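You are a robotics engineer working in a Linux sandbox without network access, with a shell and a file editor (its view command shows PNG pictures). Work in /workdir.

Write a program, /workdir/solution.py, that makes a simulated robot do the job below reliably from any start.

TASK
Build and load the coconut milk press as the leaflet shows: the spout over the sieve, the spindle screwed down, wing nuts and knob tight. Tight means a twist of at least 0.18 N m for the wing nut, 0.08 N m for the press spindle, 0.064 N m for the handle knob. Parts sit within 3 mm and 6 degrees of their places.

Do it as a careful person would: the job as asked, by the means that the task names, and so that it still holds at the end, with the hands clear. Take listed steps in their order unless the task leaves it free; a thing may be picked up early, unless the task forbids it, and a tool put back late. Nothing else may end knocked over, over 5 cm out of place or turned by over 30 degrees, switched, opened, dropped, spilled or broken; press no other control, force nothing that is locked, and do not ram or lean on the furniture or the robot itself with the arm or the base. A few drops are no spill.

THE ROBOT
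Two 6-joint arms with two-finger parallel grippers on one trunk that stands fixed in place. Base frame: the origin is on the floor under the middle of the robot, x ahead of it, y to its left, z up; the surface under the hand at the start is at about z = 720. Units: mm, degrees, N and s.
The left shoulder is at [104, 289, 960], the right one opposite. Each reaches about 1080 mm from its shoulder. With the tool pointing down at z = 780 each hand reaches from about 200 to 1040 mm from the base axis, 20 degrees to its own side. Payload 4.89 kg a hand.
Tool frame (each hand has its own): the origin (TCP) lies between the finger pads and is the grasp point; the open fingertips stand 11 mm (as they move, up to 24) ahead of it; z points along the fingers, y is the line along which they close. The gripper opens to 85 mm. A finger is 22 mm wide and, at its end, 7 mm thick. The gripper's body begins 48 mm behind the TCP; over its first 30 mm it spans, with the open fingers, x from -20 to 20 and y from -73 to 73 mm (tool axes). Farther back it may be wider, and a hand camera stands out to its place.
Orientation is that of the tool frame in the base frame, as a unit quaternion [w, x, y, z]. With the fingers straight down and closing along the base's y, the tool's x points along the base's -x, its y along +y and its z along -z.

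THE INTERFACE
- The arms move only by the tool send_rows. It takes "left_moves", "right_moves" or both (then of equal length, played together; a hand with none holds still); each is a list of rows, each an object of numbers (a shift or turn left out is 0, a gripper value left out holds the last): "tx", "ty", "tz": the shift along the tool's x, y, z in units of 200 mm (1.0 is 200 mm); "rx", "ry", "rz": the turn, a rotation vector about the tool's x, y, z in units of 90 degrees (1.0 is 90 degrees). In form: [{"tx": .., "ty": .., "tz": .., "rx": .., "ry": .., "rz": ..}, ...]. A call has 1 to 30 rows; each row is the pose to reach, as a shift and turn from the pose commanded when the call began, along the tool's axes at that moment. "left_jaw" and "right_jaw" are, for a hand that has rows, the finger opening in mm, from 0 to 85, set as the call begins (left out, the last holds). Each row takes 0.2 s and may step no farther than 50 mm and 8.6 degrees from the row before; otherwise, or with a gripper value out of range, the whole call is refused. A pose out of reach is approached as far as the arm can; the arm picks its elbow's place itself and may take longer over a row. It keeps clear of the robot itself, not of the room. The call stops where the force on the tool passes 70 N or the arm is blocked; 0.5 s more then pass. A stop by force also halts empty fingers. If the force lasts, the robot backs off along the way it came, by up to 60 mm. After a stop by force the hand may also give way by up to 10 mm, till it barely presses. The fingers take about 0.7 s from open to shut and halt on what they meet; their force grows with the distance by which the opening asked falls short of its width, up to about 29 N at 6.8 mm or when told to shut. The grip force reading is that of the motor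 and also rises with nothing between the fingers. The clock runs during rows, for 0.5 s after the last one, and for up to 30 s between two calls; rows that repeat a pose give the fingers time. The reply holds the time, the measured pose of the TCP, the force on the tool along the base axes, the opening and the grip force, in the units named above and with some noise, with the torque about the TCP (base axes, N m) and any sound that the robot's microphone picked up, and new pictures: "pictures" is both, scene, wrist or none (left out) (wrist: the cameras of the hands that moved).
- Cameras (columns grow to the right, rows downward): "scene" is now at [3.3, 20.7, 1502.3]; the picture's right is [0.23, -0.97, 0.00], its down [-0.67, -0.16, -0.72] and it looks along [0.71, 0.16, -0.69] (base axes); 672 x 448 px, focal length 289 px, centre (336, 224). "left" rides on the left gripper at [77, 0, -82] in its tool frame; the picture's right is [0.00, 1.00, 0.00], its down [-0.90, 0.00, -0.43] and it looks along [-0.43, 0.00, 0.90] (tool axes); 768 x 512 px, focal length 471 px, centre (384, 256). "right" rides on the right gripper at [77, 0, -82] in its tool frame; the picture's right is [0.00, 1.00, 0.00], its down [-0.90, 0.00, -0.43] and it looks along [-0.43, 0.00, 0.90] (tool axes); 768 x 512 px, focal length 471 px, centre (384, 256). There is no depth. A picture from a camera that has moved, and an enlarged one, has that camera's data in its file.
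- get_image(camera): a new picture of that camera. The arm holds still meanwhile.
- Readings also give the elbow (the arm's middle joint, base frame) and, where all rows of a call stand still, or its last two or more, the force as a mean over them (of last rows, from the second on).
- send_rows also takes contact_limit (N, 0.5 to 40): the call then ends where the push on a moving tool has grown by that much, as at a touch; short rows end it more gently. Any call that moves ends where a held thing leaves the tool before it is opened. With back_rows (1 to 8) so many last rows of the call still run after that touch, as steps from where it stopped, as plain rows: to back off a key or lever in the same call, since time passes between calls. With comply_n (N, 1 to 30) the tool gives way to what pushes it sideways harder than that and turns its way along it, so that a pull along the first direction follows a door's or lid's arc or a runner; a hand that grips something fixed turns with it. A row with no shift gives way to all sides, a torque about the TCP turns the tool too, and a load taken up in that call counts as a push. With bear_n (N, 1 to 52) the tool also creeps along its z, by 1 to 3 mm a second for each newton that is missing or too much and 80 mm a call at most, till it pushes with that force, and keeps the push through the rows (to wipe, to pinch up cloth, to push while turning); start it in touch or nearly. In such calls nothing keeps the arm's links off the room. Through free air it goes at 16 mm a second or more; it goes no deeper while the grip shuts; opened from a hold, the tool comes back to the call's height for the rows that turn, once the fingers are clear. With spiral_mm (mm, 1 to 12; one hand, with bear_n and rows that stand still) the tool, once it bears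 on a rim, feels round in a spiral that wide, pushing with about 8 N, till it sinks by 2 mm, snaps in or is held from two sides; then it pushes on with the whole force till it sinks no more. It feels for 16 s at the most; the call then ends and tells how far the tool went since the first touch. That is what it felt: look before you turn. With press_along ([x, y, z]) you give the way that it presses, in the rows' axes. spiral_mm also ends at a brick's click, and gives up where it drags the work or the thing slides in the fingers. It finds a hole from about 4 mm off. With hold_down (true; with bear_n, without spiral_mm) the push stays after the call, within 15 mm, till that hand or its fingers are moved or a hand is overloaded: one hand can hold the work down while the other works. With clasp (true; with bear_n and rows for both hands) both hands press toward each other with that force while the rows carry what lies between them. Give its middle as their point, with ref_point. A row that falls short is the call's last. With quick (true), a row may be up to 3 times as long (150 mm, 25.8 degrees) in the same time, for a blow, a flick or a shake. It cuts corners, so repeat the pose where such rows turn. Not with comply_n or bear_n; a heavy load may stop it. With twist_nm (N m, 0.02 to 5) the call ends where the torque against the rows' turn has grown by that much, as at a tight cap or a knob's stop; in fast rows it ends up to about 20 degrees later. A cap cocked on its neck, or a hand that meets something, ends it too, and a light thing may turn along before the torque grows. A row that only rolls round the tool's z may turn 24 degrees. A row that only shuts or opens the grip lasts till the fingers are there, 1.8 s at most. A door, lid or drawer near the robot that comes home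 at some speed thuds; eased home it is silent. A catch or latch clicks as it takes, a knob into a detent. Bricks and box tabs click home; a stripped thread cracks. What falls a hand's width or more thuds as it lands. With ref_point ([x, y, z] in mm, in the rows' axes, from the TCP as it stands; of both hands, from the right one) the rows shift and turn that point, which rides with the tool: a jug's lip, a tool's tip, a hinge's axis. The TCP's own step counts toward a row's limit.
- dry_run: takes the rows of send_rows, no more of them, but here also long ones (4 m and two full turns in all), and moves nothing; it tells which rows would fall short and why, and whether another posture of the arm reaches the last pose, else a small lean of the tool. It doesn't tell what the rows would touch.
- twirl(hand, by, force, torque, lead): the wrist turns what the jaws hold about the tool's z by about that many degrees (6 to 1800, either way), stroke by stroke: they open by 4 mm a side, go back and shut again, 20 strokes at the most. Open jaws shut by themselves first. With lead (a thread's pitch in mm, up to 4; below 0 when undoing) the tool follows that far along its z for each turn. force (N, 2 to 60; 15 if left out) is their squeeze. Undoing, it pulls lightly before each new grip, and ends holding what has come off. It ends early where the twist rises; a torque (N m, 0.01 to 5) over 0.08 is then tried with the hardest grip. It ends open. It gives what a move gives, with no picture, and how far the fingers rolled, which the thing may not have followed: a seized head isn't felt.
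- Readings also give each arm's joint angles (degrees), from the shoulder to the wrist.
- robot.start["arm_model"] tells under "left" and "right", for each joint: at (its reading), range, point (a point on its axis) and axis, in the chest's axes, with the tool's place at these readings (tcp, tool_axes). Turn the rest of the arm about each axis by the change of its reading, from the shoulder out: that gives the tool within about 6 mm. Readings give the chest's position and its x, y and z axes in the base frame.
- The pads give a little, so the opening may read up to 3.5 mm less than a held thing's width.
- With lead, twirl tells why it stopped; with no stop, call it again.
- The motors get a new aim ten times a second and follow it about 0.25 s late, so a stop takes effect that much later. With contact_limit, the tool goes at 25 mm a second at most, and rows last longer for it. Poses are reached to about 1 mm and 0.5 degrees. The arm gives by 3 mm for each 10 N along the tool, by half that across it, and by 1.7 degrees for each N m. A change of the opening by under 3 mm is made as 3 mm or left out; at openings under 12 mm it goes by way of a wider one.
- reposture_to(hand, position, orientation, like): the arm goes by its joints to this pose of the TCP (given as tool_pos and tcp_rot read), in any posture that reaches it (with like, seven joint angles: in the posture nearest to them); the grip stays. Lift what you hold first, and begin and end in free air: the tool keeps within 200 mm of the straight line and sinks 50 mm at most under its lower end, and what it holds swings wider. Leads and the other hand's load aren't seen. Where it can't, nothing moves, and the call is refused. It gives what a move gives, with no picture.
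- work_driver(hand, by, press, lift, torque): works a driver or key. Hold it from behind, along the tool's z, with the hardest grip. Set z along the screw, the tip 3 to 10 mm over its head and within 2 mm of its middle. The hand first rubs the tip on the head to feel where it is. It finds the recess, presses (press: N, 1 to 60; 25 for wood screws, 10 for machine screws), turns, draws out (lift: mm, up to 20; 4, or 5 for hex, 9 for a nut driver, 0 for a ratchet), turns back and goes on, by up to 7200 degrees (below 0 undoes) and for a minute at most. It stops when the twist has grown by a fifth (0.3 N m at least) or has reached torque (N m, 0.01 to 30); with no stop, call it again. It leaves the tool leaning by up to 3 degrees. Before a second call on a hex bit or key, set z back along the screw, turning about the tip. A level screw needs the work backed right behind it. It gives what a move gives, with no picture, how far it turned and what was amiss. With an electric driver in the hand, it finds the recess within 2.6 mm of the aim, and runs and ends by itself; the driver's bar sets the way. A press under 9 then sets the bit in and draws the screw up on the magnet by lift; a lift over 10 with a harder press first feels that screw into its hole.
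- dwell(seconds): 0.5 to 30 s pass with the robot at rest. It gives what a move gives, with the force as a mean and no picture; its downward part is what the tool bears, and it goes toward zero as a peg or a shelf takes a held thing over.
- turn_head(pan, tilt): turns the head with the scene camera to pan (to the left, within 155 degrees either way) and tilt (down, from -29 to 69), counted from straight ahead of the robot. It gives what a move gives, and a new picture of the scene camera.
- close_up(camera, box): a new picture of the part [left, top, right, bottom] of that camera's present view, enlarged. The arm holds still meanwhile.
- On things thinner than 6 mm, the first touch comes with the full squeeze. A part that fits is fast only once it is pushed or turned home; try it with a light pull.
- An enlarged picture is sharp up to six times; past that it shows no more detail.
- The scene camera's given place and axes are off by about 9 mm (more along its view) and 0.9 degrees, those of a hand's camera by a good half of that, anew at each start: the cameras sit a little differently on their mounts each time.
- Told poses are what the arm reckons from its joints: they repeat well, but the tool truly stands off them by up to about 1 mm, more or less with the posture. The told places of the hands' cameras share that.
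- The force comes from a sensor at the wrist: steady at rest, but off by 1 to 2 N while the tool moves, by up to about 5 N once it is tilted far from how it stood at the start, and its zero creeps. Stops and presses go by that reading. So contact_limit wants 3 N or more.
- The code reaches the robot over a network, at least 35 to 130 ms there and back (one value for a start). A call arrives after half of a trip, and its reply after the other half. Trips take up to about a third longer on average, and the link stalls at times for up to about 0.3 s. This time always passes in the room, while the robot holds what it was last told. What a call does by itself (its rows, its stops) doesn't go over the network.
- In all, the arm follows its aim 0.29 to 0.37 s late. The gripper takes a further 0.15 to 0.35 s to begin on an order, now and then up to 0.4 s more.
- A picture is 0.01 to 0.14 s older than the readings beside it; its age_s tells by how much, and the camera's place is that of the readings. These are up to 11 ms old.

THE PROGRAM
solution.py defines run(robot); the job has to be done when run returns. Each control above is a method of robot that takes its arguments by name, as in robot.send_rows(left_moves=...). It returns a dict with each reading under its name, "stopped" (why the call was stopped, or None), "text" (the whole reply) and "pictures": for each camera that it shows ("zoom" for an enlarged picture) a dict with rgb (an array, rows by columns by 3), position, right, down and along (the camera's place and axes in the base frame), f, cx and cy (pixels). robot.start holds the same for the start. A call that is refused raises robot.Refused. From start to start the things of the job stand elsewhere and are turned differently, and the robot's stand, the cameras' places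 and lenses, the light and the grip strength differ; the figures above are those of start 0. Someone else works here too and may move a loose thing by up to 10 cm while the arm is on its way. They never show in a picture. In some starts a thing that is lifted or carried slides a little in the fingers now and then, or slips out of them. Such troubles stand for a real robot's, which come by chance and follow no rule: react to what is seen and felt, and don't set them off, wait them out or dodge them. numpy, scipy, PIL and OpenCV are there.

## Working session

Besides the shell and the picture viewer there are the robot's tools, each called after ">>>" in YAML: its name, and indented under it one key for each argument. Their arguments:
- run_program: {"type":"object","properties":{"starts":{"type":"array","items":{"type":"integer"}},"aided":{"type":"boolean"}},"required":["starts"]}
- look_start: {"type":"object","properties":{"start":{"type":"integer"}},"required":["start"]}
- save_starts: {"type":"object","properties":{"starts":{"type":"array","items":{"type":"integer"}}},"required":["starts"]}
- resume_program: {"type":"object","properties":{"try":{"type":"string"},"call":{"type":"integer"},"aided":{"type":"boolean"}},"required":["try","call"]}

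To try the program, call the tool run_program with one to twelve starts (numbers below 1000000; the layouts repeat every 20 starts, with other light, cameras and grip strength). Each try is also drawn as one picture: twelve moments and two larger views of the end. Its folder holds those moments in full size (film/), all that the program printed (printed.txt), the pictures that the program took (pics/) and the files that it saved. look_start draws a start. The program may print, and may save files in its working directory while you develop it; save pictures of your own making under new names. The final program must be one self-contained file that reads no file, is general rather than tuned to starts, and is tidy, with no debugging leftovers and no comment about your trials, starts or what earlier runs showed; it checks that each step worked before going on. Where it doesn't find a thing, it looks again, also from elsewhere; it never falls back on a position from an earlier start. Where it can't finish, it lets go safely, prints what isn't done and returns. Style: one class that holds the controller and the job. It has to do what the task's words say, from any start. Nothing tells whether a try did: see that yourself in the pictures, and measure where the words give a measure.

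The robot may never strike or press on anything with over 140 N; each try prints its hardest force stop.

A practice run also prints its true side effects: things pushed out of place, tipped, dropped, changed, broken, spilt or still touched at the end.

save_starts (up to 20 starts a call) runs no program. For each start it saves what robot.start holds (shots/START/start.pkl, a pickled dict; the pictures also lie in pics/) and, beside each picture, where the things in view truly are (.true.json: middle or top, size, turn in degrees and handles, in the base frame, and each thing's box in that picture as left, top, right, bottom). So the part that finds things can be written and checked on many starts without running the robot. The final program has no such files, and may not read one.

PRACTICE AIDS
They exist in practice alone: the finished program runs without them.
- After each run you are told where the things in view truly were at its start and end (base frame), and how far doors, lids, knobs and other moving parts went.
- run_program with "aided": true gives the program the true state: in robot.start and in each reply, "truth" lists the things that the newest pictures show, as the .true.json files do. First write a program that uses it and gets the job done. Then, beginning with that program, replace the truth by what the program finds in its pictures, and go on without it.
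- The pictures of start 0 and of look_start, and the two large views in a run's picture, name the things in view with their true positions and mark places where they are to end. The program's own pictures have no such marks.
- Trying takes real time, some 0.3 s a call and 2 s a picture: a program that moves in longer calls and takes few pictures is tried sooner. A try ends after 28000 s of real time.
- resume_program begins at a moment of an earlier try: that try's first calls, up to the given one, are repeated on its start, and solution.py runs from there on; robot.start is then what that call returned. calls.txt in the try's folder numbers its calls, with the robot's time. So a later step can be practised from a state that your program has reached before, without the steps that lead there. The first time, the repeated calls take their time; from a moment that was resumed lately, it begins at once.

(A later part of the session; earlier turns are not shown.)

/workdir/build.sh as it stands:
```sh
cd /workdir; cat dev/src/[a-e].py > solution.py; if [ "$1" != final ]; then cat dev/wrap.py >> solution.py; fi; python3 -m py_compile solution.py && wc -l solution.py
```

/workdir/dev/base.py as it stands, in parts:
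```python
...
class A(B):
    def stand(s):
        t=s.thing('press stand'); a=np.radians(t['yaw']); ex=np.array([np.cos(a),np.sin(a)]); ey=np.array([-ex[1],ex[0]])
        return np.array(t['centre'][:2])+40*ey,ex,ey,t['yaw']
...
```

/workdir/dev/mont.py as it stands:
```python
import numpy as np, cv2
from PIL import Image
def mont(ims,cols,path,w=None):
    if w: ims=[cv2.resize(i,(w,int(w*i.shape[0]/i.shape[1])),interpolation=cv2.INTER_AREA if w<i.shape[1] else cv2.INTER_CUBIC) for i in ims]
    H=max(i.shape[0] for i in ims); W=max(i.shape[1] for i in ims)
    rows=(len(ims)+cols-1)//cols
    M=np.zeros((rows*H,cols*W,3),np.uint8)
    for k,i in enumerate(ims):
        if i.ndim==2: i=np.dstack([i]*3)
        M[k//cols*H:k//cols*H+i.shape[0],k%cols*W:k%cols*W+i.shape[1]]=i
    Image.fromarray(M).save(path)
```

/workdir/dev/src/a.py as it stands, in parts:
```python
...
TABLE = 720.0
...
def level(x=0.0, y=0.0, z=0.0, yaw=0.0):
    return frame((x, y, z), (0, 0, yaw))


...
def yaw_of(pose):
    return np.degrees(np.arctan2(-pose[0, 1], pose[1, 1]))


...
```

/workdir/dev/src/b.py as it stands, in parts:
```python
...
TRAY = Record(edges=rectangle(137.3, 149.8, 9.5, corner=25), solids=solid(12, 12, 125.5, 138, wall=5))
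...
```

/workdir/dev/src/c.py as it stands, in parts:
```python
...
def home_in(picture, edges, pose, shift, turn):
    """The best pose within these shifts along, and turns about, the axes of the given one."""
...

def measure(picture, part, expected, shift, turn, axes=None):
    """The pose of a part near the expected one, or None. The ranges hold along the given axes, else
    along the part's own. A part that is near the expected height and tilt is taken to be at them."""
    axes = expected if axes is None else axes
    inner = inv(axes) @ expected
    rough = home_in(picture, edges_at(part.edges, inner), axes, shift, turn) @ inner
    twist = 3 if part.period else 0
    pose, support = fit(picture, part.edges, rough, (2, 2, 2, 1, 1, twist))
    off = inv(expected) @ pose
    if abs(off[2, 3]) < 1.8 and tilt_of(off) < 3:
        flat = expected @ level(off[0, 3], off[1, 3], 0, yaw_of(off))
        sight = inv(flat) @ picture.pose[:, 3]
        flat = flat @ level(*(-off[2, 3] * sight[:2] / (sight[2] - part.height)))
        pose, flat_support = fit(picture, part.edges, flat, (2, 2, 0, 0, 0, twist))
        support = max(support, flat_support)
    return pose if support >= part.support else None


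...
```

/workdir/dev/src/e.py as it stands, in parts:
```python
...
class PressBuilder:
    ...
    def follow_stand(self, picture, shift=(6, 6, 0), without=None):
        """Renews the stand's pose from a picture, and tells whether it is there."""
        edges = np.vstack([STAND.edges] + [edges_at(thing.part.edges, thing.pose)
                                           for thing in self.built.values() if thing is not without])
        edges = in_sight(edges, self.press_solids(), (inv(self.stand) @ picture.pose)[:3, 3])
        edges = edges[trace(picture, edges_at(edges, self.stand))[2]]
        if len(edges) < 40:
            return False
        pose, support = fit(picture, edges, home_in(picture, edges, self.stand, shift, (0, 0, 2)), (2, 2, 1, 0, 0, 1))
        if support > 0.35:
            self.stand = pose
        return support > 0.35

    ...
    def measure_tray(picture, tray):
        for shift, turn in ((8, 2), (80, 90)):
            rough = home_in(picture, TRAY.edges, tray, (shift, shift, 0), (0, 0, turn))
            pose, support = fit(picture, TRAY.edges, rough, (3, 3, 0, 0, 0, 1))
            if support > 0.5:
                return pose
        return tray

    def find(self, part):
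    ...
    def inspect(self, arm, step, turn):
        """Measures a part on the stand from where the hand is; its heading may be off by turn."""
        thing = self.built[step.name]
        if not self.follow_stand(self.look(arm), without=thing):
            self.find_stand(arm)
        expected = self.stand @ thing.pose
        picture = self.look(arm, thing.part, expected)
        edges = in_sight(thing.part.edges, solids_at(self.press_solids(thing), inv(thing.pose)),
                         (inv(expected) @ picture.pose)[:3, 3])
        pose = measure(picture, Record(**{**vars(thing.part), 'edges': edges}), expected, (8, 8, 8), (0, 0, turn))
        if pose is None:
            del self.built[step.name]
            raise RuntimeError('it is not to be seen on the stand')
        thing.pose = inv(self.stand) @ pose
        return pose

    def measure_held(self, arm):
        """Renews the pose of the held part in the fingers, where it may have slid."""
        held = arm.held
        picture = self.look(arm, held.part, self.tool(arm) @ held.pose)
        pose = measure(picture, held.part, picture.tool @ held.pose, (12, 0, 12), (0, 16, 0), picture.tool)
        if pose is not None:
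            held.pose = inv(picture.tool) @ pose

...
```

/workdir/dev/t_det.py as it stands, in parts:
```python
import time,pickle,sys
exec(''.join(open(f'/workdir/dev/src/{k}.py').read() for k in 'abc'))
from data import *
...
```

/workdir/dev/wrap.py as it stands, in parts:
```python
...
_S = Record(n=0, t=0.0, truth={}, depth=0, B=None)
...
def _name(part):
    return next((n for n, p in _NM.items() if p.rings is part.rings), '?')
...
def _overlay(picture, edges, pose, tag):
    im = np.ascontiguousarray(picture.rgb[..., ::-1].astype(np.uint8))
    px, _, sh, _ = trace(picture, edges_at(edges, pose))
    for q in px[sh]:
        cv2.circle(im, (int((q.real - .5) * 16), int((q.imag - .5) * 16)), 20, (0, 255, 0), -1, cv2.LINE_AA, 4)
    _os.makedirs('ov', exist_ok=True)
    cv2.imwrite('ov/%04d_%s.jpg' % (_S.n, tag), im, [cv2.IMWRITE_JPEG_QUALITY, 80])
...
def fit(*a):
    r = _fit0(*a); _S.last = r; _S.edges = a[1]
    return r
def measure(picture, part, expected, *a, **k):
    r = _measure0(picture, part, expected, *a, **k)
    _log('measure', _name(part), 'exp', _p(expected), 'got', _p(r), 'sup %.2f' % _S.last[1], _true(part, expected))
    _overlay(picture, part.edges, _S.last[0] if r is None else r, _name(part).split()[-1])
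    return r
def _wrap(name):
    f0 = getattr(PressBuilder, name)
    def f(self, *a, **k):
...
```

```bash
cd /workdir; grep -v '> [lr] ' runs/025_start23/log.txt | grep -v '> get_image\|> close_up\|FOLLOW_STAND\|MEASURE_HELD\|INSPECT' | cut -c1-330 | head -120; ls runs/025_start23/ runs/025_start23/ov | head -60 | tr '\n' ' '
```

```text
   0    0.0 PARK left
   1    2.1 PARK right
   2    4.8 FIND_TRAYS
   3    5.9  > turn_head 
   3    5.9 FIND_STAND right
   5    9.7  stand True (724.7 -1.7 721.6 y177.2 t0.0) sup 0.87 TRUE (727.9 0.1 720.0 y177.0 t0.0) tilt 0
   5    9.7 CALIBRATE_CAMERA right
  13   25.7 stand None (727.5 1.4 720.0 y176.7 t0.0) sup 0.78 TRUE (727.9 0.1 720.0 y177.0 t0.0) tilt 0
  13   25.7 mount [1.86 1.76 3.30] [-0.12 -0.15 0.50]
  13   25.7 SURVEY right
  15   29.9 loose plunger (657.7 -169.3 724.0 y-0.0 t0.0) beam (852.4 -244.9 724.0 y90.0 t0.0) nut (634.5 -357.7 724.0 y-79.2 t0.0) nut (669.6 -296.7 724.0 y-58.6 t0.0) spindle (742.9 -159.6 724.0 y-25.8 t0.0) handle (787.7 -289.8 724.0 y89.8 t0.0) knob (707.9 -399.7 724.0 y-0.0 t0.0) tray (737.4 -258.7 720.0 y-0.0 t0.0)
  15   29.9 CALIBRATE_CAMERA left
  15   29.9  PARK right
  24   48.8 stand None (726.9 0.5 720.0 y176.7 t0.0) sup 0.83 TRUE (727.9 0.1 720.0 y177.0 t0.0) tilt 0
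  24   48.8 mount [0.24 -3.27 12.73] [0.40 0.21 0.14]
  24   48.8 SURVEY left
  26   54.3 loose beaker (683.7 305.3 724.0 y-0.0 t0.0) sieve (772.3 289.7 724.0 y-0.0 t0.0) pan (898.9 435.8 724.0 y-49.0 t0.0) dish (863.4 288.6 724.0 y-0.0 t0.0) cylinder (719.6 466.6 724.0 y-0.0 t0.0) bundle (742.1 376.5 724.0 y-0.0 t0.0) tray (792.6 372.3 720.0 y79.7 t0.0)
  26   54.3 DO catch beaker
  26   54.3  FETCH catch beaker
  26   54.3   SURVEY left
  28   56.9   loose beaker (683.5 305.3 724.0 y-0.0 t0.0) sieve (772.1 289.6 724.0 y-0.0 t0.0) pan (898.7 436.0 724.0 y-50.4 t0.0) dish (863.1 288.7 724.0 y-0.0 t0.0) cylinder (719.4 466.5 724.0 y-0.0 t0.0) bundle (741.8 376.6 724.0 y-0.0 t0.0) tray (792.1 372.3 720.0 y79.7 t0.0)
  28   56.9   PICK_UP catch beaker
  30   60.7    measure catch beaker exp (683.5 305.3 724.0 y-0.0 t0.0) got (684.1 305.3 724.0 y0.0 t0.0) sup 0.85 TRUE (685.0 305.0 724.0 y-100.0 t0.0) tilt 0
  34   67.3  PUT_IN left catch beaker
  36   71.0    measure catch beaker exp (731.9 95.2 761.3 y-78.5 t0.2) got (731.8 95.3 761.3 y-78.5 t0.2) sup 0.60 TRUE (733.0 95.0 761.0 y-179.0 t0.0) tilt 0
  36   71.0   held [-0.1 0.4 37.5] [-0.4 179.8 -0.5]
  37   71.0   stand True (729.1 -0.4 718.6 y177.7 t0.0) sup 0.81 TRUE (727.9 0.1 720.0 y177.0 t0.0) tilt 0
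  41   77.8  CHECK left catch beaker
  42   77.8    stand True (727.6 0.1 720.1 y176.7 t0.0) sup 0.50 TRUE (727.9 0.1 720.0 y177.0 t0.0) tilt 0
  43   77.8    measure catch beaker exp (733.0 95.9 734.1 y-78.3 t0.0) got (733.0 95.2 734.1 y-78.3 t0.0) sup 0.84 TRUE (734.0 95.0 734.0 y-177.0 t0.0) tilt 0
  43   77.8 DO milk sieve
  43   77.8  FETCH milk sieve
  43   77.8   SURVEY left
  45   81.3   loose sieve (772.0 289.6 724.0 y-0.0 t0.0) pan (898.5 436.0 724.0 y-50.4 t0.0) dish (863.0 288.7 724.0 y-0.0 t0.0) cylinder (719.2 466.5 724.0 y-0.0 t0.0) bundle (741.8 376.5 724.0 y-0.0 t0.0) tray (792.0 372.3 720.0 y79.6 t0.0)
  45   81.3   PICK_UP milk sieve
  47   85.6    measure milk sieve exp (772.0 289.6 724.0 y-0.0 t0.0) got (772.6 289.5 724.0 y-0.0 t0.0) sup 0.80 TRUE (774.0 289.0 724.0 y-100.0 t0.0) tilt 0
  51   91.9  PUT_IN left milk sieve
  53   94.4    measure milk sieve exp (732.6 94.7 795.8 y-63.4 t0.3) got (732.8 94.8 795.8 y-63.4 t0.3) sup 0.49 TRUE (734.0 94.0 795.0 y-163.0 t0.0) tilt 0
  53   94.4   held [-0.0 0.1 30.4] [-0.4 179.9 0.5]
  54   94.4   stand True (727.3 0.4 720.2 y176.6 t0.0) sup 0.84 TRUE (727.9 0.1 720.0 y177.0 t0.0) tilt 0
  58  102.5  CHECK left milk sieve
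  59  102.5    stand True (727.4 0.2 720.4 y176.7 t0.0) sup 0.57 TRUE (727.9 0.1 720.0 y177.0 t0.0) tilt 0
  60  102.5    measure milk sieve exp (732.9 95.3 756.4 y-63.3 t0.0) got (732.8 94.7 756.4 y-63.3 t0.0) sup 0.77 TRUE (734.0 94.0 756.0 y-163.0 t0.0) tilt 0
  60  102.5 DO drip pan
  60  102.5  FETCH drip pan
  60  102.5   SURVEY left
  62  105.7   loose pan (898.9 436.1 724.0 y-50.5 t0.0) dish (863.4 288.7 724.0 y-0.0 t0.0) cylinder (719.6 466.7 724.0 y-0.0 t0.0) bundle (742.1 376.7 724.0 y-0.0 t0.0) tray (792.4 372.3 720.0 y79.7 t0.0)
  62  105.7   PICK_UP drip pan
  64  110.4    measure drip pan exp (898.9 436.1 724.0 y-50.5 t0.0) got (899.5 436.2 724.0 y-50.9 t0.0) sup 0.63 TRUE (900.2 435.7 724.0 y-51.0 t0.0) tilt 0
  68  119.2  PUT_IN left drip pan
  70  123.9    measure drip pan exp (726.0 -0.0 804.9 y176.7 t0.0) got None sup 0.31 TRUE (727.4 1.0 805.0 y178.0 t0.0) tilt 0
  70  123.9   held [0.5 -50.8 33.6] [-176.8 33.9 -0.4]
  71  123.9   stand True (727.3 0.3 719.8 y176.5 t0.0) sup 0.71 TRUE (727.9 0.1 720.0 y177.0 t0.0) tilt 0
  75  131.3  CHECK left drip pan
  76  131.3    stand True (727.4 0.4 719.6 y176.5 t0.0) sup 0.68 TRUE (727.9 0.1 720.0 y177.0 t0.0) tilt 0
  77  131.3    measure drip pan exp (727.4 0.4 777.6 y176.5 t0.0) got (727.1 1.3 777.6 y176.8 t0.0) sup 0.59 TRUE (728.1 1.0 778.0 y177.0 t0.0) tilt 0
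  77  131.3 DO strainer dish
  77  131.3  FETCH strainer dish
  77  131.3   SURVEY left
  79  134.6   loose dish (863.5 288.8 724.0 y-0.0 t0.0) cylinder (719.7 466.9 724.0 y-0.0 t0.0) bundle (742.2 376.8 724.0 y-0.0 t0.0) tray (792.3 372.4 720.0 y79.6 t0.0)
  79  134.6   PICK_UP strainer dish
  81  137.9    measure strainer dish exp (863.5 288.8 724.0 y-0.0 t0.0) got (864.1 288.4 724.0 y0.0 t0.0) sup 0.79 TRUE (865.0 288.0 724.0 y-100.0 t0.0) tilt 0
  85  143.9  PUT_IN left strainer dish
  87  147.1    measure strainer dish exp (725.5 0.6 828.1 y-33.8 t0.1) got (725.4 1.3 828.1 y-33.8 t0.1) sup 0.42 TRUE (727.0 1.0 826.0 y-134.0 t0.0) tilt 0
  87  147.1   held [0.2 0.0 25.6] [-0.2 179.8 0.2]
  88  147.1   stand True (727.4 0.3 719.8 y176.5 t0.0) sup 0.66 TRUE (727.9 0.1 720.0 y177.0 t0.0) tilt 0
  92  155.0  CHECK left strainer dish
  93  155.0    stand True (727.4 0.1 720.1 y176.5 t0.0) sup 0.71 TRUE (727.9 0.1 720.0 y177.0 t0.0) tilt 0
  94  155.0    measure strainer dish exp (727.1 1.0 782.1 y-33.5 t0.0) got (727.6 0.2 782.1 y-33.5 t0.0) sup 0.77 TRUE (728.0 0.0 782.0 y-132.0 t0.0) tilt 0
  94  155.0 DO press cylinder
  94  155.0  FETCH press cylinder
  94  155.0   SURVEY left
  96  158.2   loose cylinder (719.5 466.7 724.0 y-0.0 t0.0) bundle (742.0 376.7 724.0 y-0.0 t0.0) tray (792.1 372.4 720.0 y79.6 t0.0)
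  96  158.2   PICK_UP press cylinder
  98  161.0    measure press cylinder exp (719.5 466.7 724.0 y-0.0 t0.0) got (719.7 466.4 724.0 y-0.0 t0.0) sup 0.84 TRUE (721.0 466.0 724.0 y-100.0 t0.0) tilt 0
 102  168.4  PUT_IN left press cylinder
 104  172.2    measure press cylinder exp (730.3 0.1 830.4 y-33.2 t0.5) got None sup 0.40 TRUE (731.0 0.0 830.0 y-133.0 t0.0) tilt 0
 104  172.2   held [-0.3 0.4 60.0] [-23.4 178.5 -0.0]
 105  172.2   stand True (727.3 0.3 719.5 y176.5 t0.0) sup 0.68 TRUE (727.9 0.1 720.0 y177.0 t0.0) tilt 0
 109  181.2  CHECK left press cylinder
 110  181.2    stand True (727.5 0.4 719.6 y176.5 t0.0) sup 0.67 TRUE (727.9 0.1 720.0 y177.0 t0.0) tilt 0
 111  181.2    measure press cylinder exp (727.7 0.5 786.6 y-33.5 t0.0) got (728.1 -0.2 786.6 y-33.5 t0.0) sup 0.72 TRUE (729.0 0.0 787.0 y-134.0 t0.0) tilt 0
 111  181.2 DO coconut bundle
 111  181.2  FETCH coconut bundle
 111  181.2   SURVEY left
 113  184.4   loose bundle (742.1 376.7 724.0 y-0.0 t0.0) tray (792.2 372.1 720.0 y79.7 t0.0)
 113  184.4   PICK_UP coconut bundle
 115  187.0    measure coconut bundle exp (742.1 376.7 724.0 y-0.0 t0.0) got (741.9 376.1 726.0 y0.0 t0.8) sup 0.47 TRUE (743.0 376.0 724.0 y-100.0 t0.0) tilt 0
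 119  193.6  PUT_IN left coconut bundle
 121  197.1    measure coconut bundle exp (728.6 -1.0 877.9 y-33.1 t0.2) got (727.9 -0.8 877.9 y-33.1 t0.2) sup 0.41 TRUE (730.0 -1.0 875.0 y-133.0 t0.0) tilt 1
 121  197.1   held [1.0 0.1 36.6] [23.0 -178.4 -0.2]
 122  197.1   stand True (727.2 0.2 719.6 y176.5 t0.0) sup 0.66 TRUE (727.9 0.1 720.0 y177.0 t0.0) tilt 0
 126  205.7  CHECK left coconut bundle
 127  205.7    stand True (727.2 0.3 719.9 y176.6 t0.0) sup 0.72 TRUE (727.9 0.1 720.0 y177.0 t0.0) tilt 0
 128  205.7    measure coconut bundle exp (727.9 -0.3 786.9 y-33.4 t0.0) got None sup 0.18 TRUE (730.0 -1.0 787.0 y-135.0 t0.0) tilt 0
 128  205.7    !! inspect it is not to be seen on the stand
 128  205.7   !! check it is not to be seen on the stand
 128  205.7  !! do it is not to be seen on the stand
 128  205.7 CLEAR_HANDS
 129  207.8 DO coconut bundle
 129  207.8  FETCH coconut bundle
 129  207.8   SURVEY left
 131  210.7   loose tray (792.3 372.0 720.0 y79.7 t0.0)
 131  210.7   SURVEY left
 133  215.5   loose tray (791.2 370.8 720.0 y79.9 t0.0)
 133  215.5   SURVEY left
 135  221.1   loose tray (791.2 370.8 720.0 y79.9 t0.0)
 135  221.1   SURVEY left
 137  226.9   loose tray (791.2 370.8 720.0 y79.9 t0.0)
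 137  226.9   SURVEY left
 139  230.9   loose tray (791.2 370.8 720.0 y79.9 t0.0)
 139  230.9   SURVEY left
 141  235.3   loose tray (791.2 370.8 720.0 y79.9 t0.0)
 141  235.3   SURVEY left
 143  240.2   loose tray (791.2 370.8 720.0 y79.9 t0.0)
 143  240.2   !! fetch it is not to be seen
 143  240.2  !! do it is not to be seen
 143  240.2 CLEAR_HANDS
 144  242.3 DO coconut bundle
 144  242.3  FETCH coconut bundle
runs/025_start23/: calls.txt film film.png log.txt ov pics printed.txt solution.py  runs/025_start23/ov: 0005_stand.jpg 0030_beaker.jpg 0036_beaker.jpg 0037_stand.jpg 0042_stand.jpg 0043_beaker.jpg 0047_sieve.jpg 0053_sieve.jpg 0054_stand.jpg 0059_stand.jpg 0060_sieve.jpg 0064_pan.jpg 0070_pan.jpg 0071_stand.jpg 0076_stand.jpg 0077_pan.jpg 0081_dish.jpg 0087_dish.jpg 0088_stand.jpg 0093_stand.jpg 0094_dish.jpg 0098_cylinder.jpg 0104_cylinder.jpg 0105_stand.jpg 0110_stand.jpg 0111_cylinder.jpg 0115_bundle.jpg 0121_bundle.jpg 0122_stand.jpg 0127_stand.jpg 0128_bundle.jpg 0165_bundle.jpg 
```

```bash
cd /workdir/dev; cat > om.py <<'EOF'
import sys,glob,cv2
from mont import mont
run=sorted(glob.glob(f'/workdir/runs/{sys.argv[1]}*'))[-1]
cols=int(sys.argv[2]); w=int(sys.argv[3]); ims=[]
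fs=sorted(glob.glob(run+'/ov/*.jpg'))
for a in sys.argv[4:]:
    for f in fs:
        b=f.split('/')[-1][:-4]
        if (a.isdigit() and int(b[:4])==int(a)) or (not a.isdigit() and a in b):
            im=cv2.imread(f)[::-1,::-1,::-1].copy(); cv2.putText(im,b,(5,28),0,1,(255,255,0),2); ims.append(im)
mont(ims,cols,'/workdir/v/a.png',w=w)
EOF
python3 om.py 025 3 640 36 37 53 70 71 87 104 121 128
```

```text
(no output)
```

View /workdir/v/a.png

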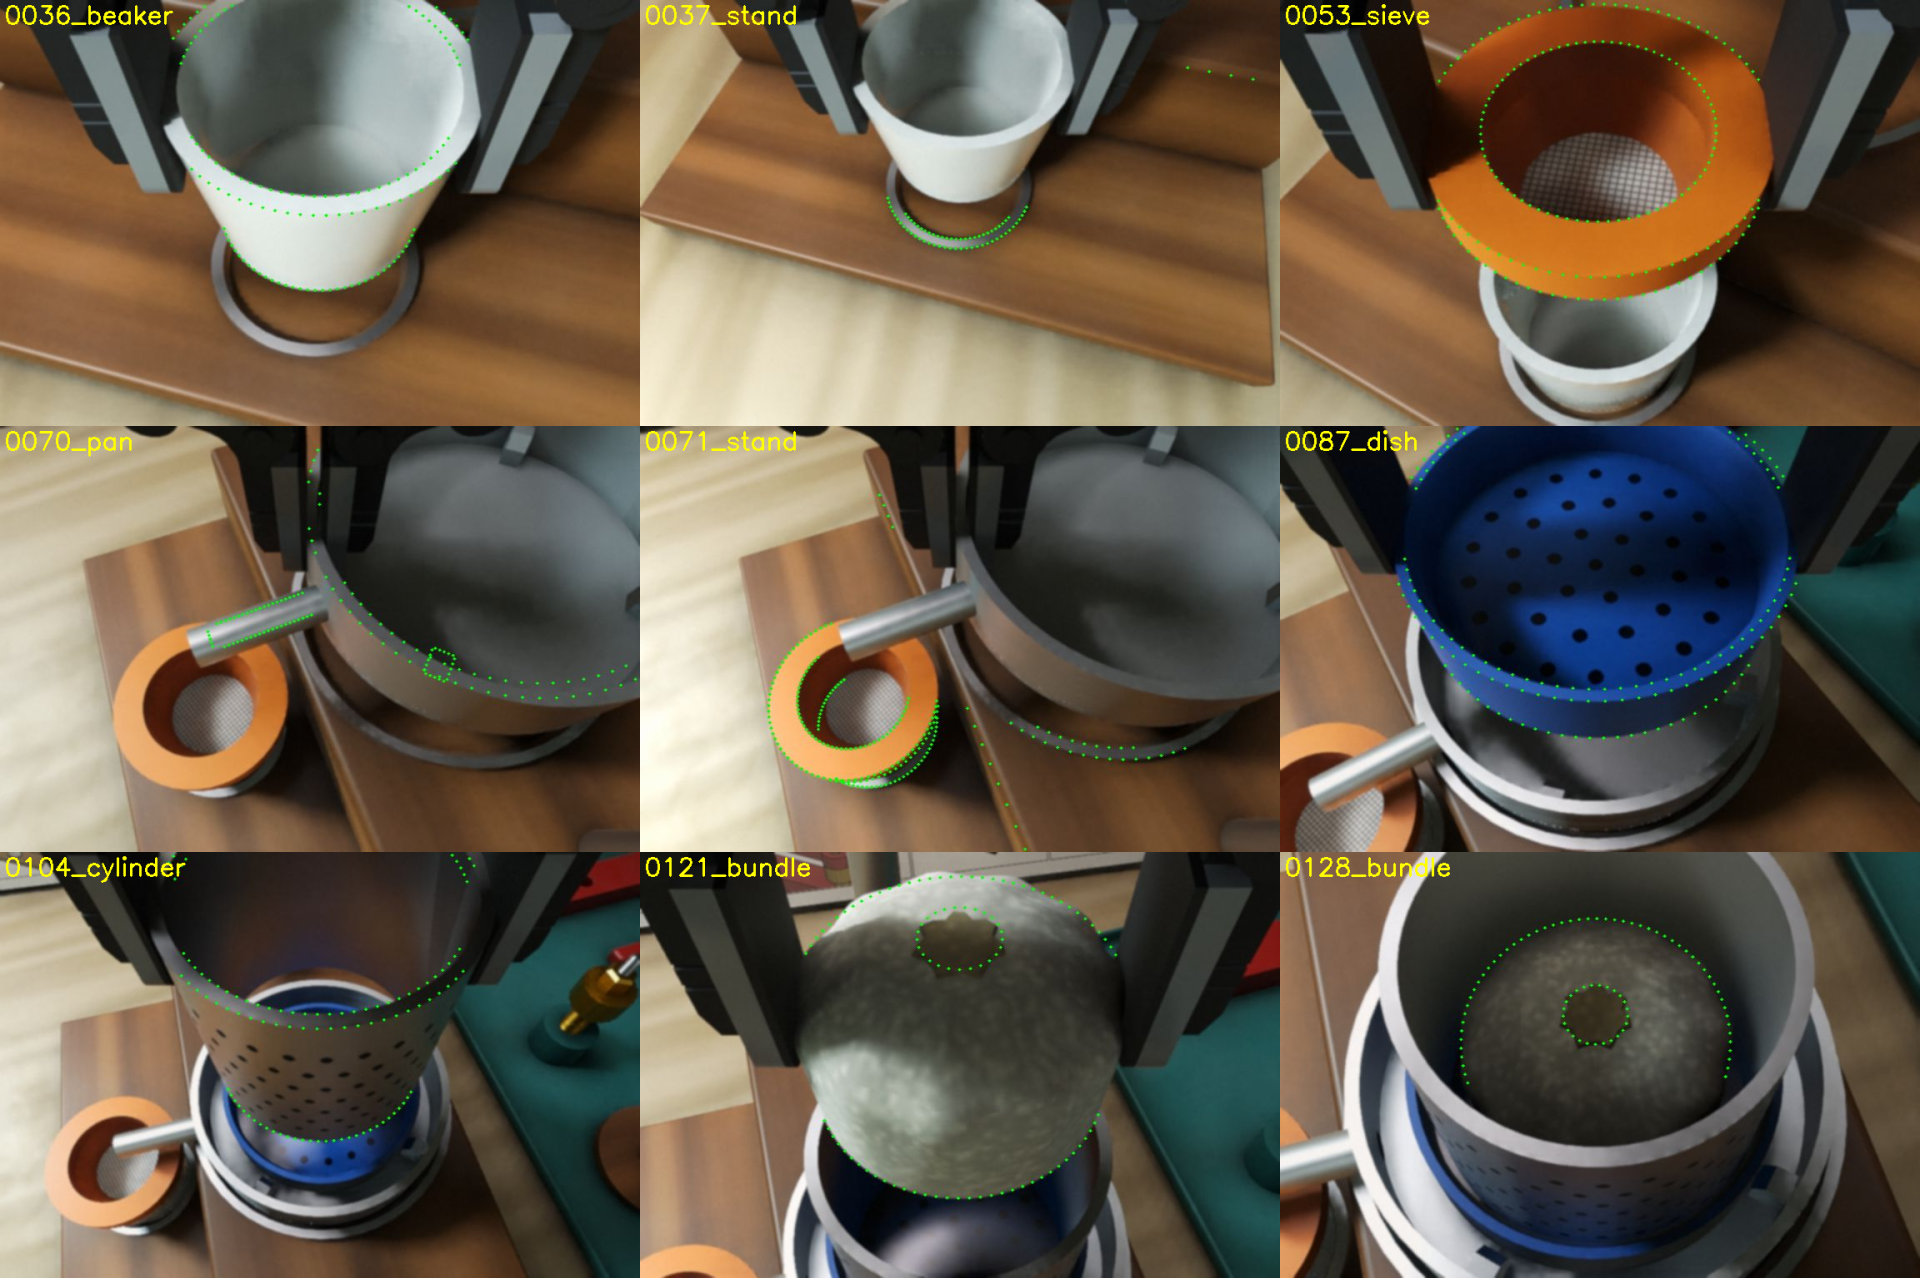

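```bash
cd /workdir/dev; cat > ed.py <<'EOF'
def sub(f,a,b):
    f='/workdir/dev/'+(f if '.' in f else f'src/{f}.py')
    s=open(f).read(); assert s.count(a)==1,(f,s.count(a),a); open(f,'w').write(s.replace(a,b))
EOF
python3 - <<'EOF'
from ed import sub
sub('c','def measure(picture, part, expected, shift, turn, axes=None):','def measure(picture, part, expected, shift, turn, axes=None, lenience=1.0):')
sub('c','return pose if support >= part.support else None','return pose if support >= part.support / lenience else None')
sub('e','''        for shift, turn in ((8, 2), (80, 90)):
            rough = home_in(picture, TRAY.edges, tray, (shift, shift, 0), (0, 0, turn))
            pose, support = fit(picture, TRAY.edges, rough, (3, 3, 0, 0, 0, 1))
            if support > 0.5:
                return pose
        return tray
''','''        fits = [fit(picture, TRAY.edges, guess, (3, 3, 0, 0, 0, 1))
                for guess in (tray, home_in(picture, TRAY.edges, tray, (80, 80, 0), (0, 0, 90)))]
        pose, support = max(fits, key=lambda one: one[1])
        return pose if support > 0.4 else tray
''')
sub('e','''        pose, support = fit(picture, edges, home_in(picture, edges, self.stand, shift, (0, 0, 2)), (2, 2, 1, 0, 0, 1))
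''','''        level_stand = level(*self.stand[:2, 3], TABLE, yaw_of(self.stand))
        rough = home_in(picture, edges, level_stand, shift, (0, 0, 2))
        fits = [fit(picture, edges, guess, (1, 1, 0.3, 0, 0, 0.2)) for guess in (level_stand, rough)]
        pose, support = fits[int(fits[1][1] > fits[0][1] + 0.08)]
''')
sub('e','expected, (8, 8, 8), (0, 0, turn))','expected, (8, 8, 8), (0, 0, turn), lenience=2)')
sub('e','(12, 0, 12), (0, 16, 0), picture.tool)','(12, 0, 12), (0, 16, 0), picture.tool, 1.3)')
sub('wrap.py','''    _overlay(picture, part.edges, _S.last[0] if r is None else r, _name(part).split()[-1])
''','''    _overlay(picture, part.edges, _S.last[0] if r is None else r, _name(part).split()[-1])
    with open('measures.pkl', 'ab') as f:
        _pk.dump(dict(n=_S.n, mount=inv(picture.told) @ picture.pose, free=cv2.imencode('.png', picture.free)[1], name=_name(part), edges=part.edges, expected=expected, a=a, k=k, got=r, truth=[t for t in _S.truth if t['name'] == _name(part)], tool=picture.tool), f)
''')
EOF
bash ../build.sh
```

```text
1262 solution.py
```

>>> run_program:
  starts: [23,33,21]
  aided: true

```text
start 23: the program ran to its end; ended at 527 s after 294 calls; force stops 0; side effects: none; picture: runs/026_start23/film.png
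truly, at the start (base frame, mm): press stand middle [730.0, 40.0, 817.0], turned 177.0 degrees; catch beaker middle [685.0, 305.0, 742.0], turned -100.0 degrees; milk sieve middle [774.0, 289.0, 734.0], turned -100.0 degrees; drip pan middle [887.0, 425.0, 737.0], turned -51.0 degrees; strainer dish middle [865.0, 288.0, 733.0], turned -100.0 degrees; press cylinder middle [721.0, 466.0, 757.0], turned -100.0 degrees; coconut bundle middle [743.0, 376.0, 742.0], turned -100.0 degrees; wooden plunger middle [658.0, -171.0, 744.0], turned -90.0 degrees; cross beam middle [853.0, -246.0, 732.0], turned -90.0 degrees; turning handle middle [788.0, -291.0, 729.0], turned -90.0 degrees; wing nut middle [670.0, -298.0, 734.0], turned -58.0 degrees; wing nut middle [635.0, -359.0, 734.0], turned 101.0 degrees; press spindle middle [743.0, -161.0, 765.0], turned -90.0 degrees; handle knob middle [710.0, -402.0, 729.0], turned -161.0 degrees; teal press tray middle [794.0, 372.0, 726.0], turned -100.0 degrees; teal spindle tray middle [748.0, -246.0, 733.0], turned -90.0 degrees
truly, at the end (base frame, mm): press stand middle [725.0, 25.0, 817.0], turned -41.0 degrees; catch beaker middle [681.0, -106.0, 744.0], turned -171.0 degrees; milk sieve middle [799.0, -99.0, 738.0], turned 1.0 degrees; drip pan middle [742.0, 39.0, 791.0], turned -29.0 degrees; strainer dish middle [746.0, 52.0, 796.0], turned 33.0 degrees; press cylinder middle [983.0, 209.0, 756.0], turned -25.0 degrees; coconut bundle middle [750.0, 47.0, 810.0], turned 22.0 degrees; wooden plunger middle [871.0, 72.0, 740.0], turned -46.0 degrees; cross beam middle [856.0, -247.0, 737.0], turned -92.0 degrees; turning handle middle [793.0, -328.0, 729.0], turned -94.0 degrees; wing nut middle [675.0, -328.0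, 734.0], turned -63.0 degrees; wing nut middle [635.0, -386.0, 734.0], turned 96.0 degrees; press spindle middle [764.0, -210.0, 765.0], turned -91.0 degrees; handle knob middle [709.0, -441.0, 729.0], turned 160.0 degrees
plunger: it sits 3.4 mm and 1 degrees off
cross beam: the stand is not to be seen
cross beam: the stand is not to be seen
cross beam: the stand is not to be seen
cross beam: the stand is not to be seen
cross beam: the stand is not to be seen
Gave up: the stand is not to be seen
Not done: cross beam, first wing nut, second wing nut, press spindle, turning handle, handle knob

start 33: the program ran to its end; ended at 216 s after 135 calls; force stops 0; side effects: none; picture: runs/026_start33/film.png
truly, at the start (base frame, mm): press stand middle [775.0, -45.0, 817.0], turned -176.0 degrees; catch beaker middle [591.0, 219.0, 742.0], turned -105.0 degrees; milk sieve middle [678.0, 195.0, 734.0], turned -105.0 degrees; drip pan middle [777.0, 318.0, 737.0], turned -105.0 degrees; strainer dish middle [769.0, 186.0, 733.0], turned -105.0 degrees; press cylinder middle [641.0, 376.0, 757.0], turned -105.0 degrees; coconut bundle middle [655.0, 284.0, 742.0], turned -105.0 degrees; wooden plunger middle [622.0, -267.0, 744.0], turned -98.0 degrees; cross beam middle [804.0, -368.0, 732.0], turned -98.0 degrees; turning handle middle [734.0, -404.0, 729.0], turned -98.0 degrees; wing nut middle [606.0, -441.0, 734.0], turned -5.0 degrees; wing nut middle [564.0, -393.0, 734.0], turned 168.0 degrees; press spindle middle [707.0, -269.0, 765.0], turned -98.0 degrees; handle knob middle [693.0, -354.0, 733.0], turned -56.0 degrees; teal press tray middle [705.0, 276.0, 726.0], turned -105.0 degrees; teal spindle tray middle [700.0, -354.0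, 733.0], turned -98.0 degrees
truly, at the end (base frame, mm): press stand middle [775.0, -45.0, 817.0], turned -176.0 degrees; catch beaker middle [772.0, 10.0, 752.0], turned -177.0 degrees; milk sieve middle [679.0, 196.0, 734.0], turned -104.0 degrees; drip pan middle [777.0, 318.0, 737.0], turned -105.0 degrees; strainer dish middle [769.0, 186.0, 733.0], turned -105.0 degrees; press cylinder middle [641.0, 376.0, 757.0], turned -105.0 degrees; coconut bundle middle [655.0, 284.0, 742.0], turned -105.0 degrees; wooden plunger middle [622.0, -267.0, 744.0], turned -98.0 degrees; cross beam middle [804.0, -368.0, 732.0], turned -98.0 degrees; turning handle middle [734.0, -404.0, 729.0], turned -98.0 degrees; wing nut middle [606.0, -441.0, 734.0], turned -5.0 degrees; wing nut middle [564.0, -393.0, 734.0], turned 168.0 degrees; press spindle middle [707.0, -269.0, 765.0], turned -98.0 degrees; handle knob middle [693.0, -354.0, 733.0], turned -56.0 degrees; ladle middle [417.0, 875.0, 802.0], turned -11.0 degrees; teal spindle tray middle [700.0, -354.0, 733.0], turned -98.0 degrees
milk sieve: it lies badly in the fingers
milk sieve: it lies badly in the fingers
milk sieve: it lies badly in the fingers
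milk sieve: it lies badly in the fingers
milk sieve: it lies badly in the fingers
Gave up: it lies badly in the fingers
Not done: milk sieve, drip pan, strainer dish, press cylinder, coconut bundle, plunger, cross beam, first wing nut, second wing nut, press spindle, turning handle, handle knob

start 21: the program ran to its end; ended at 218 s after 135 calls; force stops 0; side effects: none; picture: runs/026_start21/film.png
truly, at the start (base frame, mm): press stand middle [757.0, 40.0, 817.0], turned 164.0 degrees; catch beaker middle [695.0, 280.0, 742.0], turned -99.0 degrees; milk sieve middle [784.0, 266.0, 734.0], turned -99.0 degrees; drip pan middle [917.0, 381.0, 738.0], turned 85.0 degrees; strainer dish middle [875.0, 268.0, 733.0], turned -99.0 degrees; press cylinder middle [726.0, 442.0, 757.0], turned -99.0 degrees; coconut bundle middle [751.0, 352.0, 742.0], turned -99.0 degrees; wooden plunger middle [708.0, -171.0, 744.0], turned -90.0 degrees; cross beam middle [903.0, -246.0, 732.0], turned -90.0 degrees; turning handle middle [794.0, -317.0, 729.0], turned -151.0 degrees; wing nut middle [731.0, -233.0, 734.0], turned 10.0 degrees; wing nut middle [690.0, -410.0, 730.0], turned 54.0 degrees; press spindle middle [793.0, -161.0, 765.0], turned -90.0 degrees; handle knob middle [853.0, -195.0, 733.0], turned -31.0 degrees; teal spindle tray middle [798.0, -246.0, 733.0], turned -90.0 degrees; teal press tray middle [801.0, 350.0, 726.0], turned -99.0 degrees
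truly, at the end (base frame, mm): press stand middle [757.0, 40.0, 817.0], turned 164.0 degrees; catch beaker middle [773.0, 94.0, 752.0], turned -39.0 degrees; milk sieve middle [785.0, 266.0, 734.0], turned -99.0 degrees; drip pan middle [917.0, 381.0, 738.0], turned 85.0 degrees; strainer dish middle [875.0, 268.0, 733.0], turned -99.0 degrees; press cylinder middle [726.0, 442.0, 757.0], turned -99.0 degrees; coconut bundle middle [751.0, 352.0, 742.0], turned -99.0 degrees; wooden plunger middle [708.0, -171.0, 744.0], turned -90.0 degrees; cross beam middle [903.0, -246.0, 732.0], turned -90.0 degrees; turning handle middle [794.0, -317.0, 729.0], turned -151.0 degrees; wing nut middle [731.0, -233.0, 734.0], turned 10.0 degrees; wing nut middle [690.0, -410.0, 730.0], turned 54.0 degrees; press spindle middle [793.0, -161.0, 765.0], turned -90.0 degrees; handle knob middle [853.0, -195.0, 733.0], turned -31.0 degrees
milk sieve: it lies badly in the fingers
milk sieve: it lies badly in the fingers
milk sieve: it lies badly in the fingers
milk sieve: it lies badly in the fingers
milk sieve: it lies badly in the fingers
Gave up: it lies badly in the fingers
Not done: milk sieve, drip pan, strainer dish, press cylinder, coconut bundle, plunger, cross beam, first wing nut, second wing nut, press spindle, turning handle, handle knob
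```

```bash
cd /workdir; awk '/DO plunger/{f=1} f' runs/026_start23/log.txt | grep -v '> get_image\|> close_up\|FOLLOW_STAND\|MEASURE_HELD\|INSPECT' | cut -c1-230 | head -62
```

```text
 128  210.6 DO plunger
 128  210.6  FETCH plunger
 128  210.6   SURVEY right
 128  210.6    PARK left
 129  214.9     > l 15 {'left_jaw': 85.0} [562.2 561.3 1079.4] j7=-31 w=85.1 F[0.2 -0.6 0.1] T[0.11 0.03 0.01] 
 130  217.4    > r 9 {'right_jaw': 85.0} [705.6 -250.1 1031.5] j7=0 w=85.1 F[-0.2 0.1 0.0] T[-0.02 -0.05 -0.01] 
 131  217.4   loose plunger (658.7 -168.4 724.0 y-0.0 t0.0) beam (852.7 -246.1 724.0 y89.3 t0.0) nut (669.1 -296.0 724.0 y-59.2 t0.0) nut (633.2 -356.5 724.0 y-80.2 t0.0) spindle (744.0 -159.5 724.0 y25.7 t0.0) handle (787.4 -290.
 131  217.4   PICK_UP wooden plunger
 132  222.1    > r 7 {'right_jaw': 32.0} [657.4 -166.9 823.9] j7=-4 w=32.5 F[0.0 -0.1 0.2] T[0.04 0.00 0.01] 
 133  222.1    measure wooden plunger exp (658.7 -168.4 724.0 y-0.0 t0.0) got (657.9 -169.4 724.0 y0.0 t0.0) sup 0.65 TRUE (658.0 -171.0 724.0 y-90.0 t0.0) tilt 0
 134  223.4    > r 2  [658.0 -169.8 794.0] j7=-4 w=32.5 F[-0.4 0.3 0.0] T[-0.03 -0.08 0.00] 
 135  225.6    > r 7 {'contact_limit': 4} [658.2 -169.5 775.8] j7=-4 w=32.5 F[-0.4 0.4 -0.1] T[-0.05 -0.05 0.01] 
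 136  227.5    > r 1 {'right_jaw': 15.0} [658.2 -169.5 775.9] j7=-4 w=22.1 F[-0.3 0.7 0.3] T[-0.09 -0.04 0.01] 
 137  229.0    > r 4  [658.1 -169.6 804.0] j7=-4 w=22.1 F[-0.5 -0.1 -1.0] T[0.03 -0.06 -0.01] 
 137  229.0  PUT_IN right plunger
 138  231.9   > r 10  [728.1 0.5 928.8] j7=-4 w=22.1 F[-0.4 0.2 -0.5] T[-0.04 -0.07 -0.01] 
 139  231.9    measure wooden plunger exp (727.8 0.3 877.1 y11.4 t0.3) got (727.2 1.0 877.1 y11.4 t0.3) sup 0.41 TRUE (728.0 0.0 877.0 y-79.0 t0.0) tilt 0
 139  231.9   held [0.7 1.0 51.8] [23.5 -178.2 -0.2]
 140  231.9   stand True (727.3 1.7 719.7 y175.8 t0.0) sup 0.60 TRUE (727.9 0.1 720.0 y177.0 t0.0) tilt 0
 141  233.6   > r 2  [727.9 0.6 909.4] j7=-4 w=22.1 F[-0.1 0.1 -0.1] T[0.01 -0.01 0.02] 
 142  239.5   > r 26 {'contact_limit': 4} [727.7 0.2 875.0] j7=-4 w=22.1 F[-0.5 0.0 0.8] T[0.02 -0.04 0.01] STOP stopped in row 26 (right hand): the force on the tool changed by as much as was asked; the commanded pose now lies on
 143  240.8   > r 1 {'right_jaw': 32.0} [727.7 0.2 875.0] j7=-4 w=32.5 F[-0.1 0.0 0.3] T[0.03 -0.01 0.01] 
 144  242.6   > r 5  [727.5 0.3 922.3] j7=-4 w=32.5 F[0.4 -0.1 -0.1] T[0.02 0.07 -0.02] 
 144  242.6  CHECK right plunger
 145  242.6    stand True (727.7 1.9 719.9 y175.8 t0.0) sup 0.66 TRUE (727.9 0.1 720.0 y177.0 t0.0) tilt 0
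 146  242.6    measure wooden plunger exp (727.2 1.5 822.9 y10.8 t0.0) got (729.0 2.2 820.0 y10.8 t0.8) sup 0.44 TRUE (728.0 -1.0 823.0 y-79.0 t0.0) tilt 0
 146  242.6   !! check it sits 3.4 mm and 1 degrees off
 146  242.6  !! do it sits 3.4 mm and 1 degrees off
 146  242.6 CLEAR_HANDS
 147  244.7  > r 5  [727.6 0.3 962.0] j7=-4 w=32.5 F[0.3 0.1 0.0] T[0.00 0.04 -0.01] 
 147  244.7 DO plunger
 147  244.7 DO cross beam
 147  244.7  FETCH cross beam
 147  244.7   SURVEY right
 148  246.8    > r 7 {'right_jaw': 85.0} [705.5 -249.4 1031.0] j7=0 w=84.8 F[-0.4 0.1 -0.3] T[-0.01 -0.03 -0.01] 
 149  246.8   loose beam (852.8 -246.3 724.0 y89.3 t0.0) nut (633.3 -356.7 724.0 y-80.1 t0.0) nut (669.2 -296.1 724.0 y-59.5 t0.0) spindle (744.1 -159.8 724.0 y-25.6 t0.0) handle (787.5 -290.5 724.0 y89.2 t0.0) knob (707.4 -401.1 
 149  246.8   PICK_UP cross beam
 150  251.8    > r 12 {'right_jaw': 40.0} [852.8 -245.4 798.2] j7=-87 w=40.9 F[0.0 0.0 -0.4] T[-0.01 0.01 0.00] 
 151  251.8    measure cross beam exp (852.8 -246.3 724.0 y89.3 t0.0) got (852.5 -244.0 724.0 y89.2 t0.0) sup 0.90 TRUE (853.0 -246.0 724.0 y-90.0 t0.0) tilt 0
 152  254.0    > r 2  [852.6 -244.1 769.5] j7=-86 w=40.9 F[-0.2 0.1 0.3] T[-0.01 -0.02 0.01] 
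 153  256.3    > r 8 {'contact_limit': 4} [852.8 -244.4 750.4] j7=-86 w=40.9 F[-0.3 0.2 0.5] T[-0.03 -0.02 0.01] 
 154  257.6    > r 1 {'right_jaw': 0.0} [852.5 -244.4 750.3] j7=-86 w=30.0 F[-0.5 0.3 0.2] T[-0.03 0.00 0.00] 
 155  259.1    > r 4  [852.5 -244.3 777.8] j7=-86 w=30.0 F[-0.5 -0.1 -3.0] T[0.02 -0.07 -0.01] 
 155  259.1  PUT_IN right cross beam
 156  263.5   > r 18  [727.0 1.2 967.3] j7=26 w=30.0 F[-0.3 0.0 -2.7] T[0.00 -0.04 0.00] 
 157  263.5    measure cross beam exp (727.5 1.6 941.0 y-3.8 t0.4) got None sup 0.26 TRUE (727.0 1.0 940.0 y176.0 t0.0) tilt 1
 157  263.5   held [-0.5 0.1 26.4] [0.1 179.8 0.4]
 158  263.5   stand True (727.5 1.9 719.3 y175.8 t0.0) sup 0.70 TRUE (727.9 0.1 720.0 y177.0 t0.0) tilt 0
 159  265.1   > r 2  [727.4 1.3 945.8] j7=27 w=30.0 F[-0.1 0.2 -2.1] T[-0.02 0.00 0.01] 
 160  266.9   > r 26 {'contact_limit': 4} [727.3 2.3 940.9] j7=27 w=30.0 F[0.3 -0.4 -1.8] T[0.06 0.03 0.01] STOP stopped in row 6 (right hand): the force on the tool changed by as much as was asked; the commanded pose now lies on 
 160  266.9   FEEL_IN right
 161  272.1    > r 2 {'bear_n': 6, 'spiral_mm': 3, 'press_along': [-0.0061, -0.0018, 1.0]} [730.5 2.1 930.2] j7=26 w=30.0 F[1.9 -0.1 -3.0] T[-0.01 -0.16 0.03] STOP stopped in row 2 (right hand): it sank and bears again, or is held
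 162  273.6   > r 4  [731.1 2.0 964.2] j7=26 w=30.0 F[0.0 -0.4 -21.5] T[0.16 -0.01 0.00] 
 163  275.0   > r 2  [726.8 2.2 966.5] j7=27 w=30.0 F[0.0 -0.3 -21.6] T[0.27 0.15 0.01] 
 164  275.0    measure cross beam exp (727.2 2.4 940.4 y-4.0 t0.2) got None sup 0.28 TRUE (727.0 2.0 932.0 y176.0 t0.0) tilt 5
 164  275.0   held [-0.5 0.1 26.4] [0.1 179.8 0.4]
 165  275.0   stand False (727.5 1.9 719.3 y175.8 t0.0) sup 0.13 TRUE (735.9 -22.4 737.0 y-170.0 t0.0) tilt 5
 165  275.0   FIND_STAND right
 166  277.2    > r 5  [743.9 34.2 1098.1] j7=0 w=30.0 F[0.8 0.7 -21.4] T[-0.02 0.43 -0.13] 
 168  282.1    > r 16  [748.5 71.6 1100.4] j7=123 w=30.0 F[0.0 -0.1 -2.8] T[0.01 0.00 0.01] 
 170  288.4    > r 23  [821.9 -23.1 1082.8] j7=-62 w=30.0 F[-0.3 0.6 -2.6] T[-0.08 -0.04 -0.04] 
 172  293.1    > r 15  [660.6 85.6 1101.4] j7=62 w=30.0 F[-0.1 -0.4 -2.2] T[0.06 -0.02 0.00] 
```

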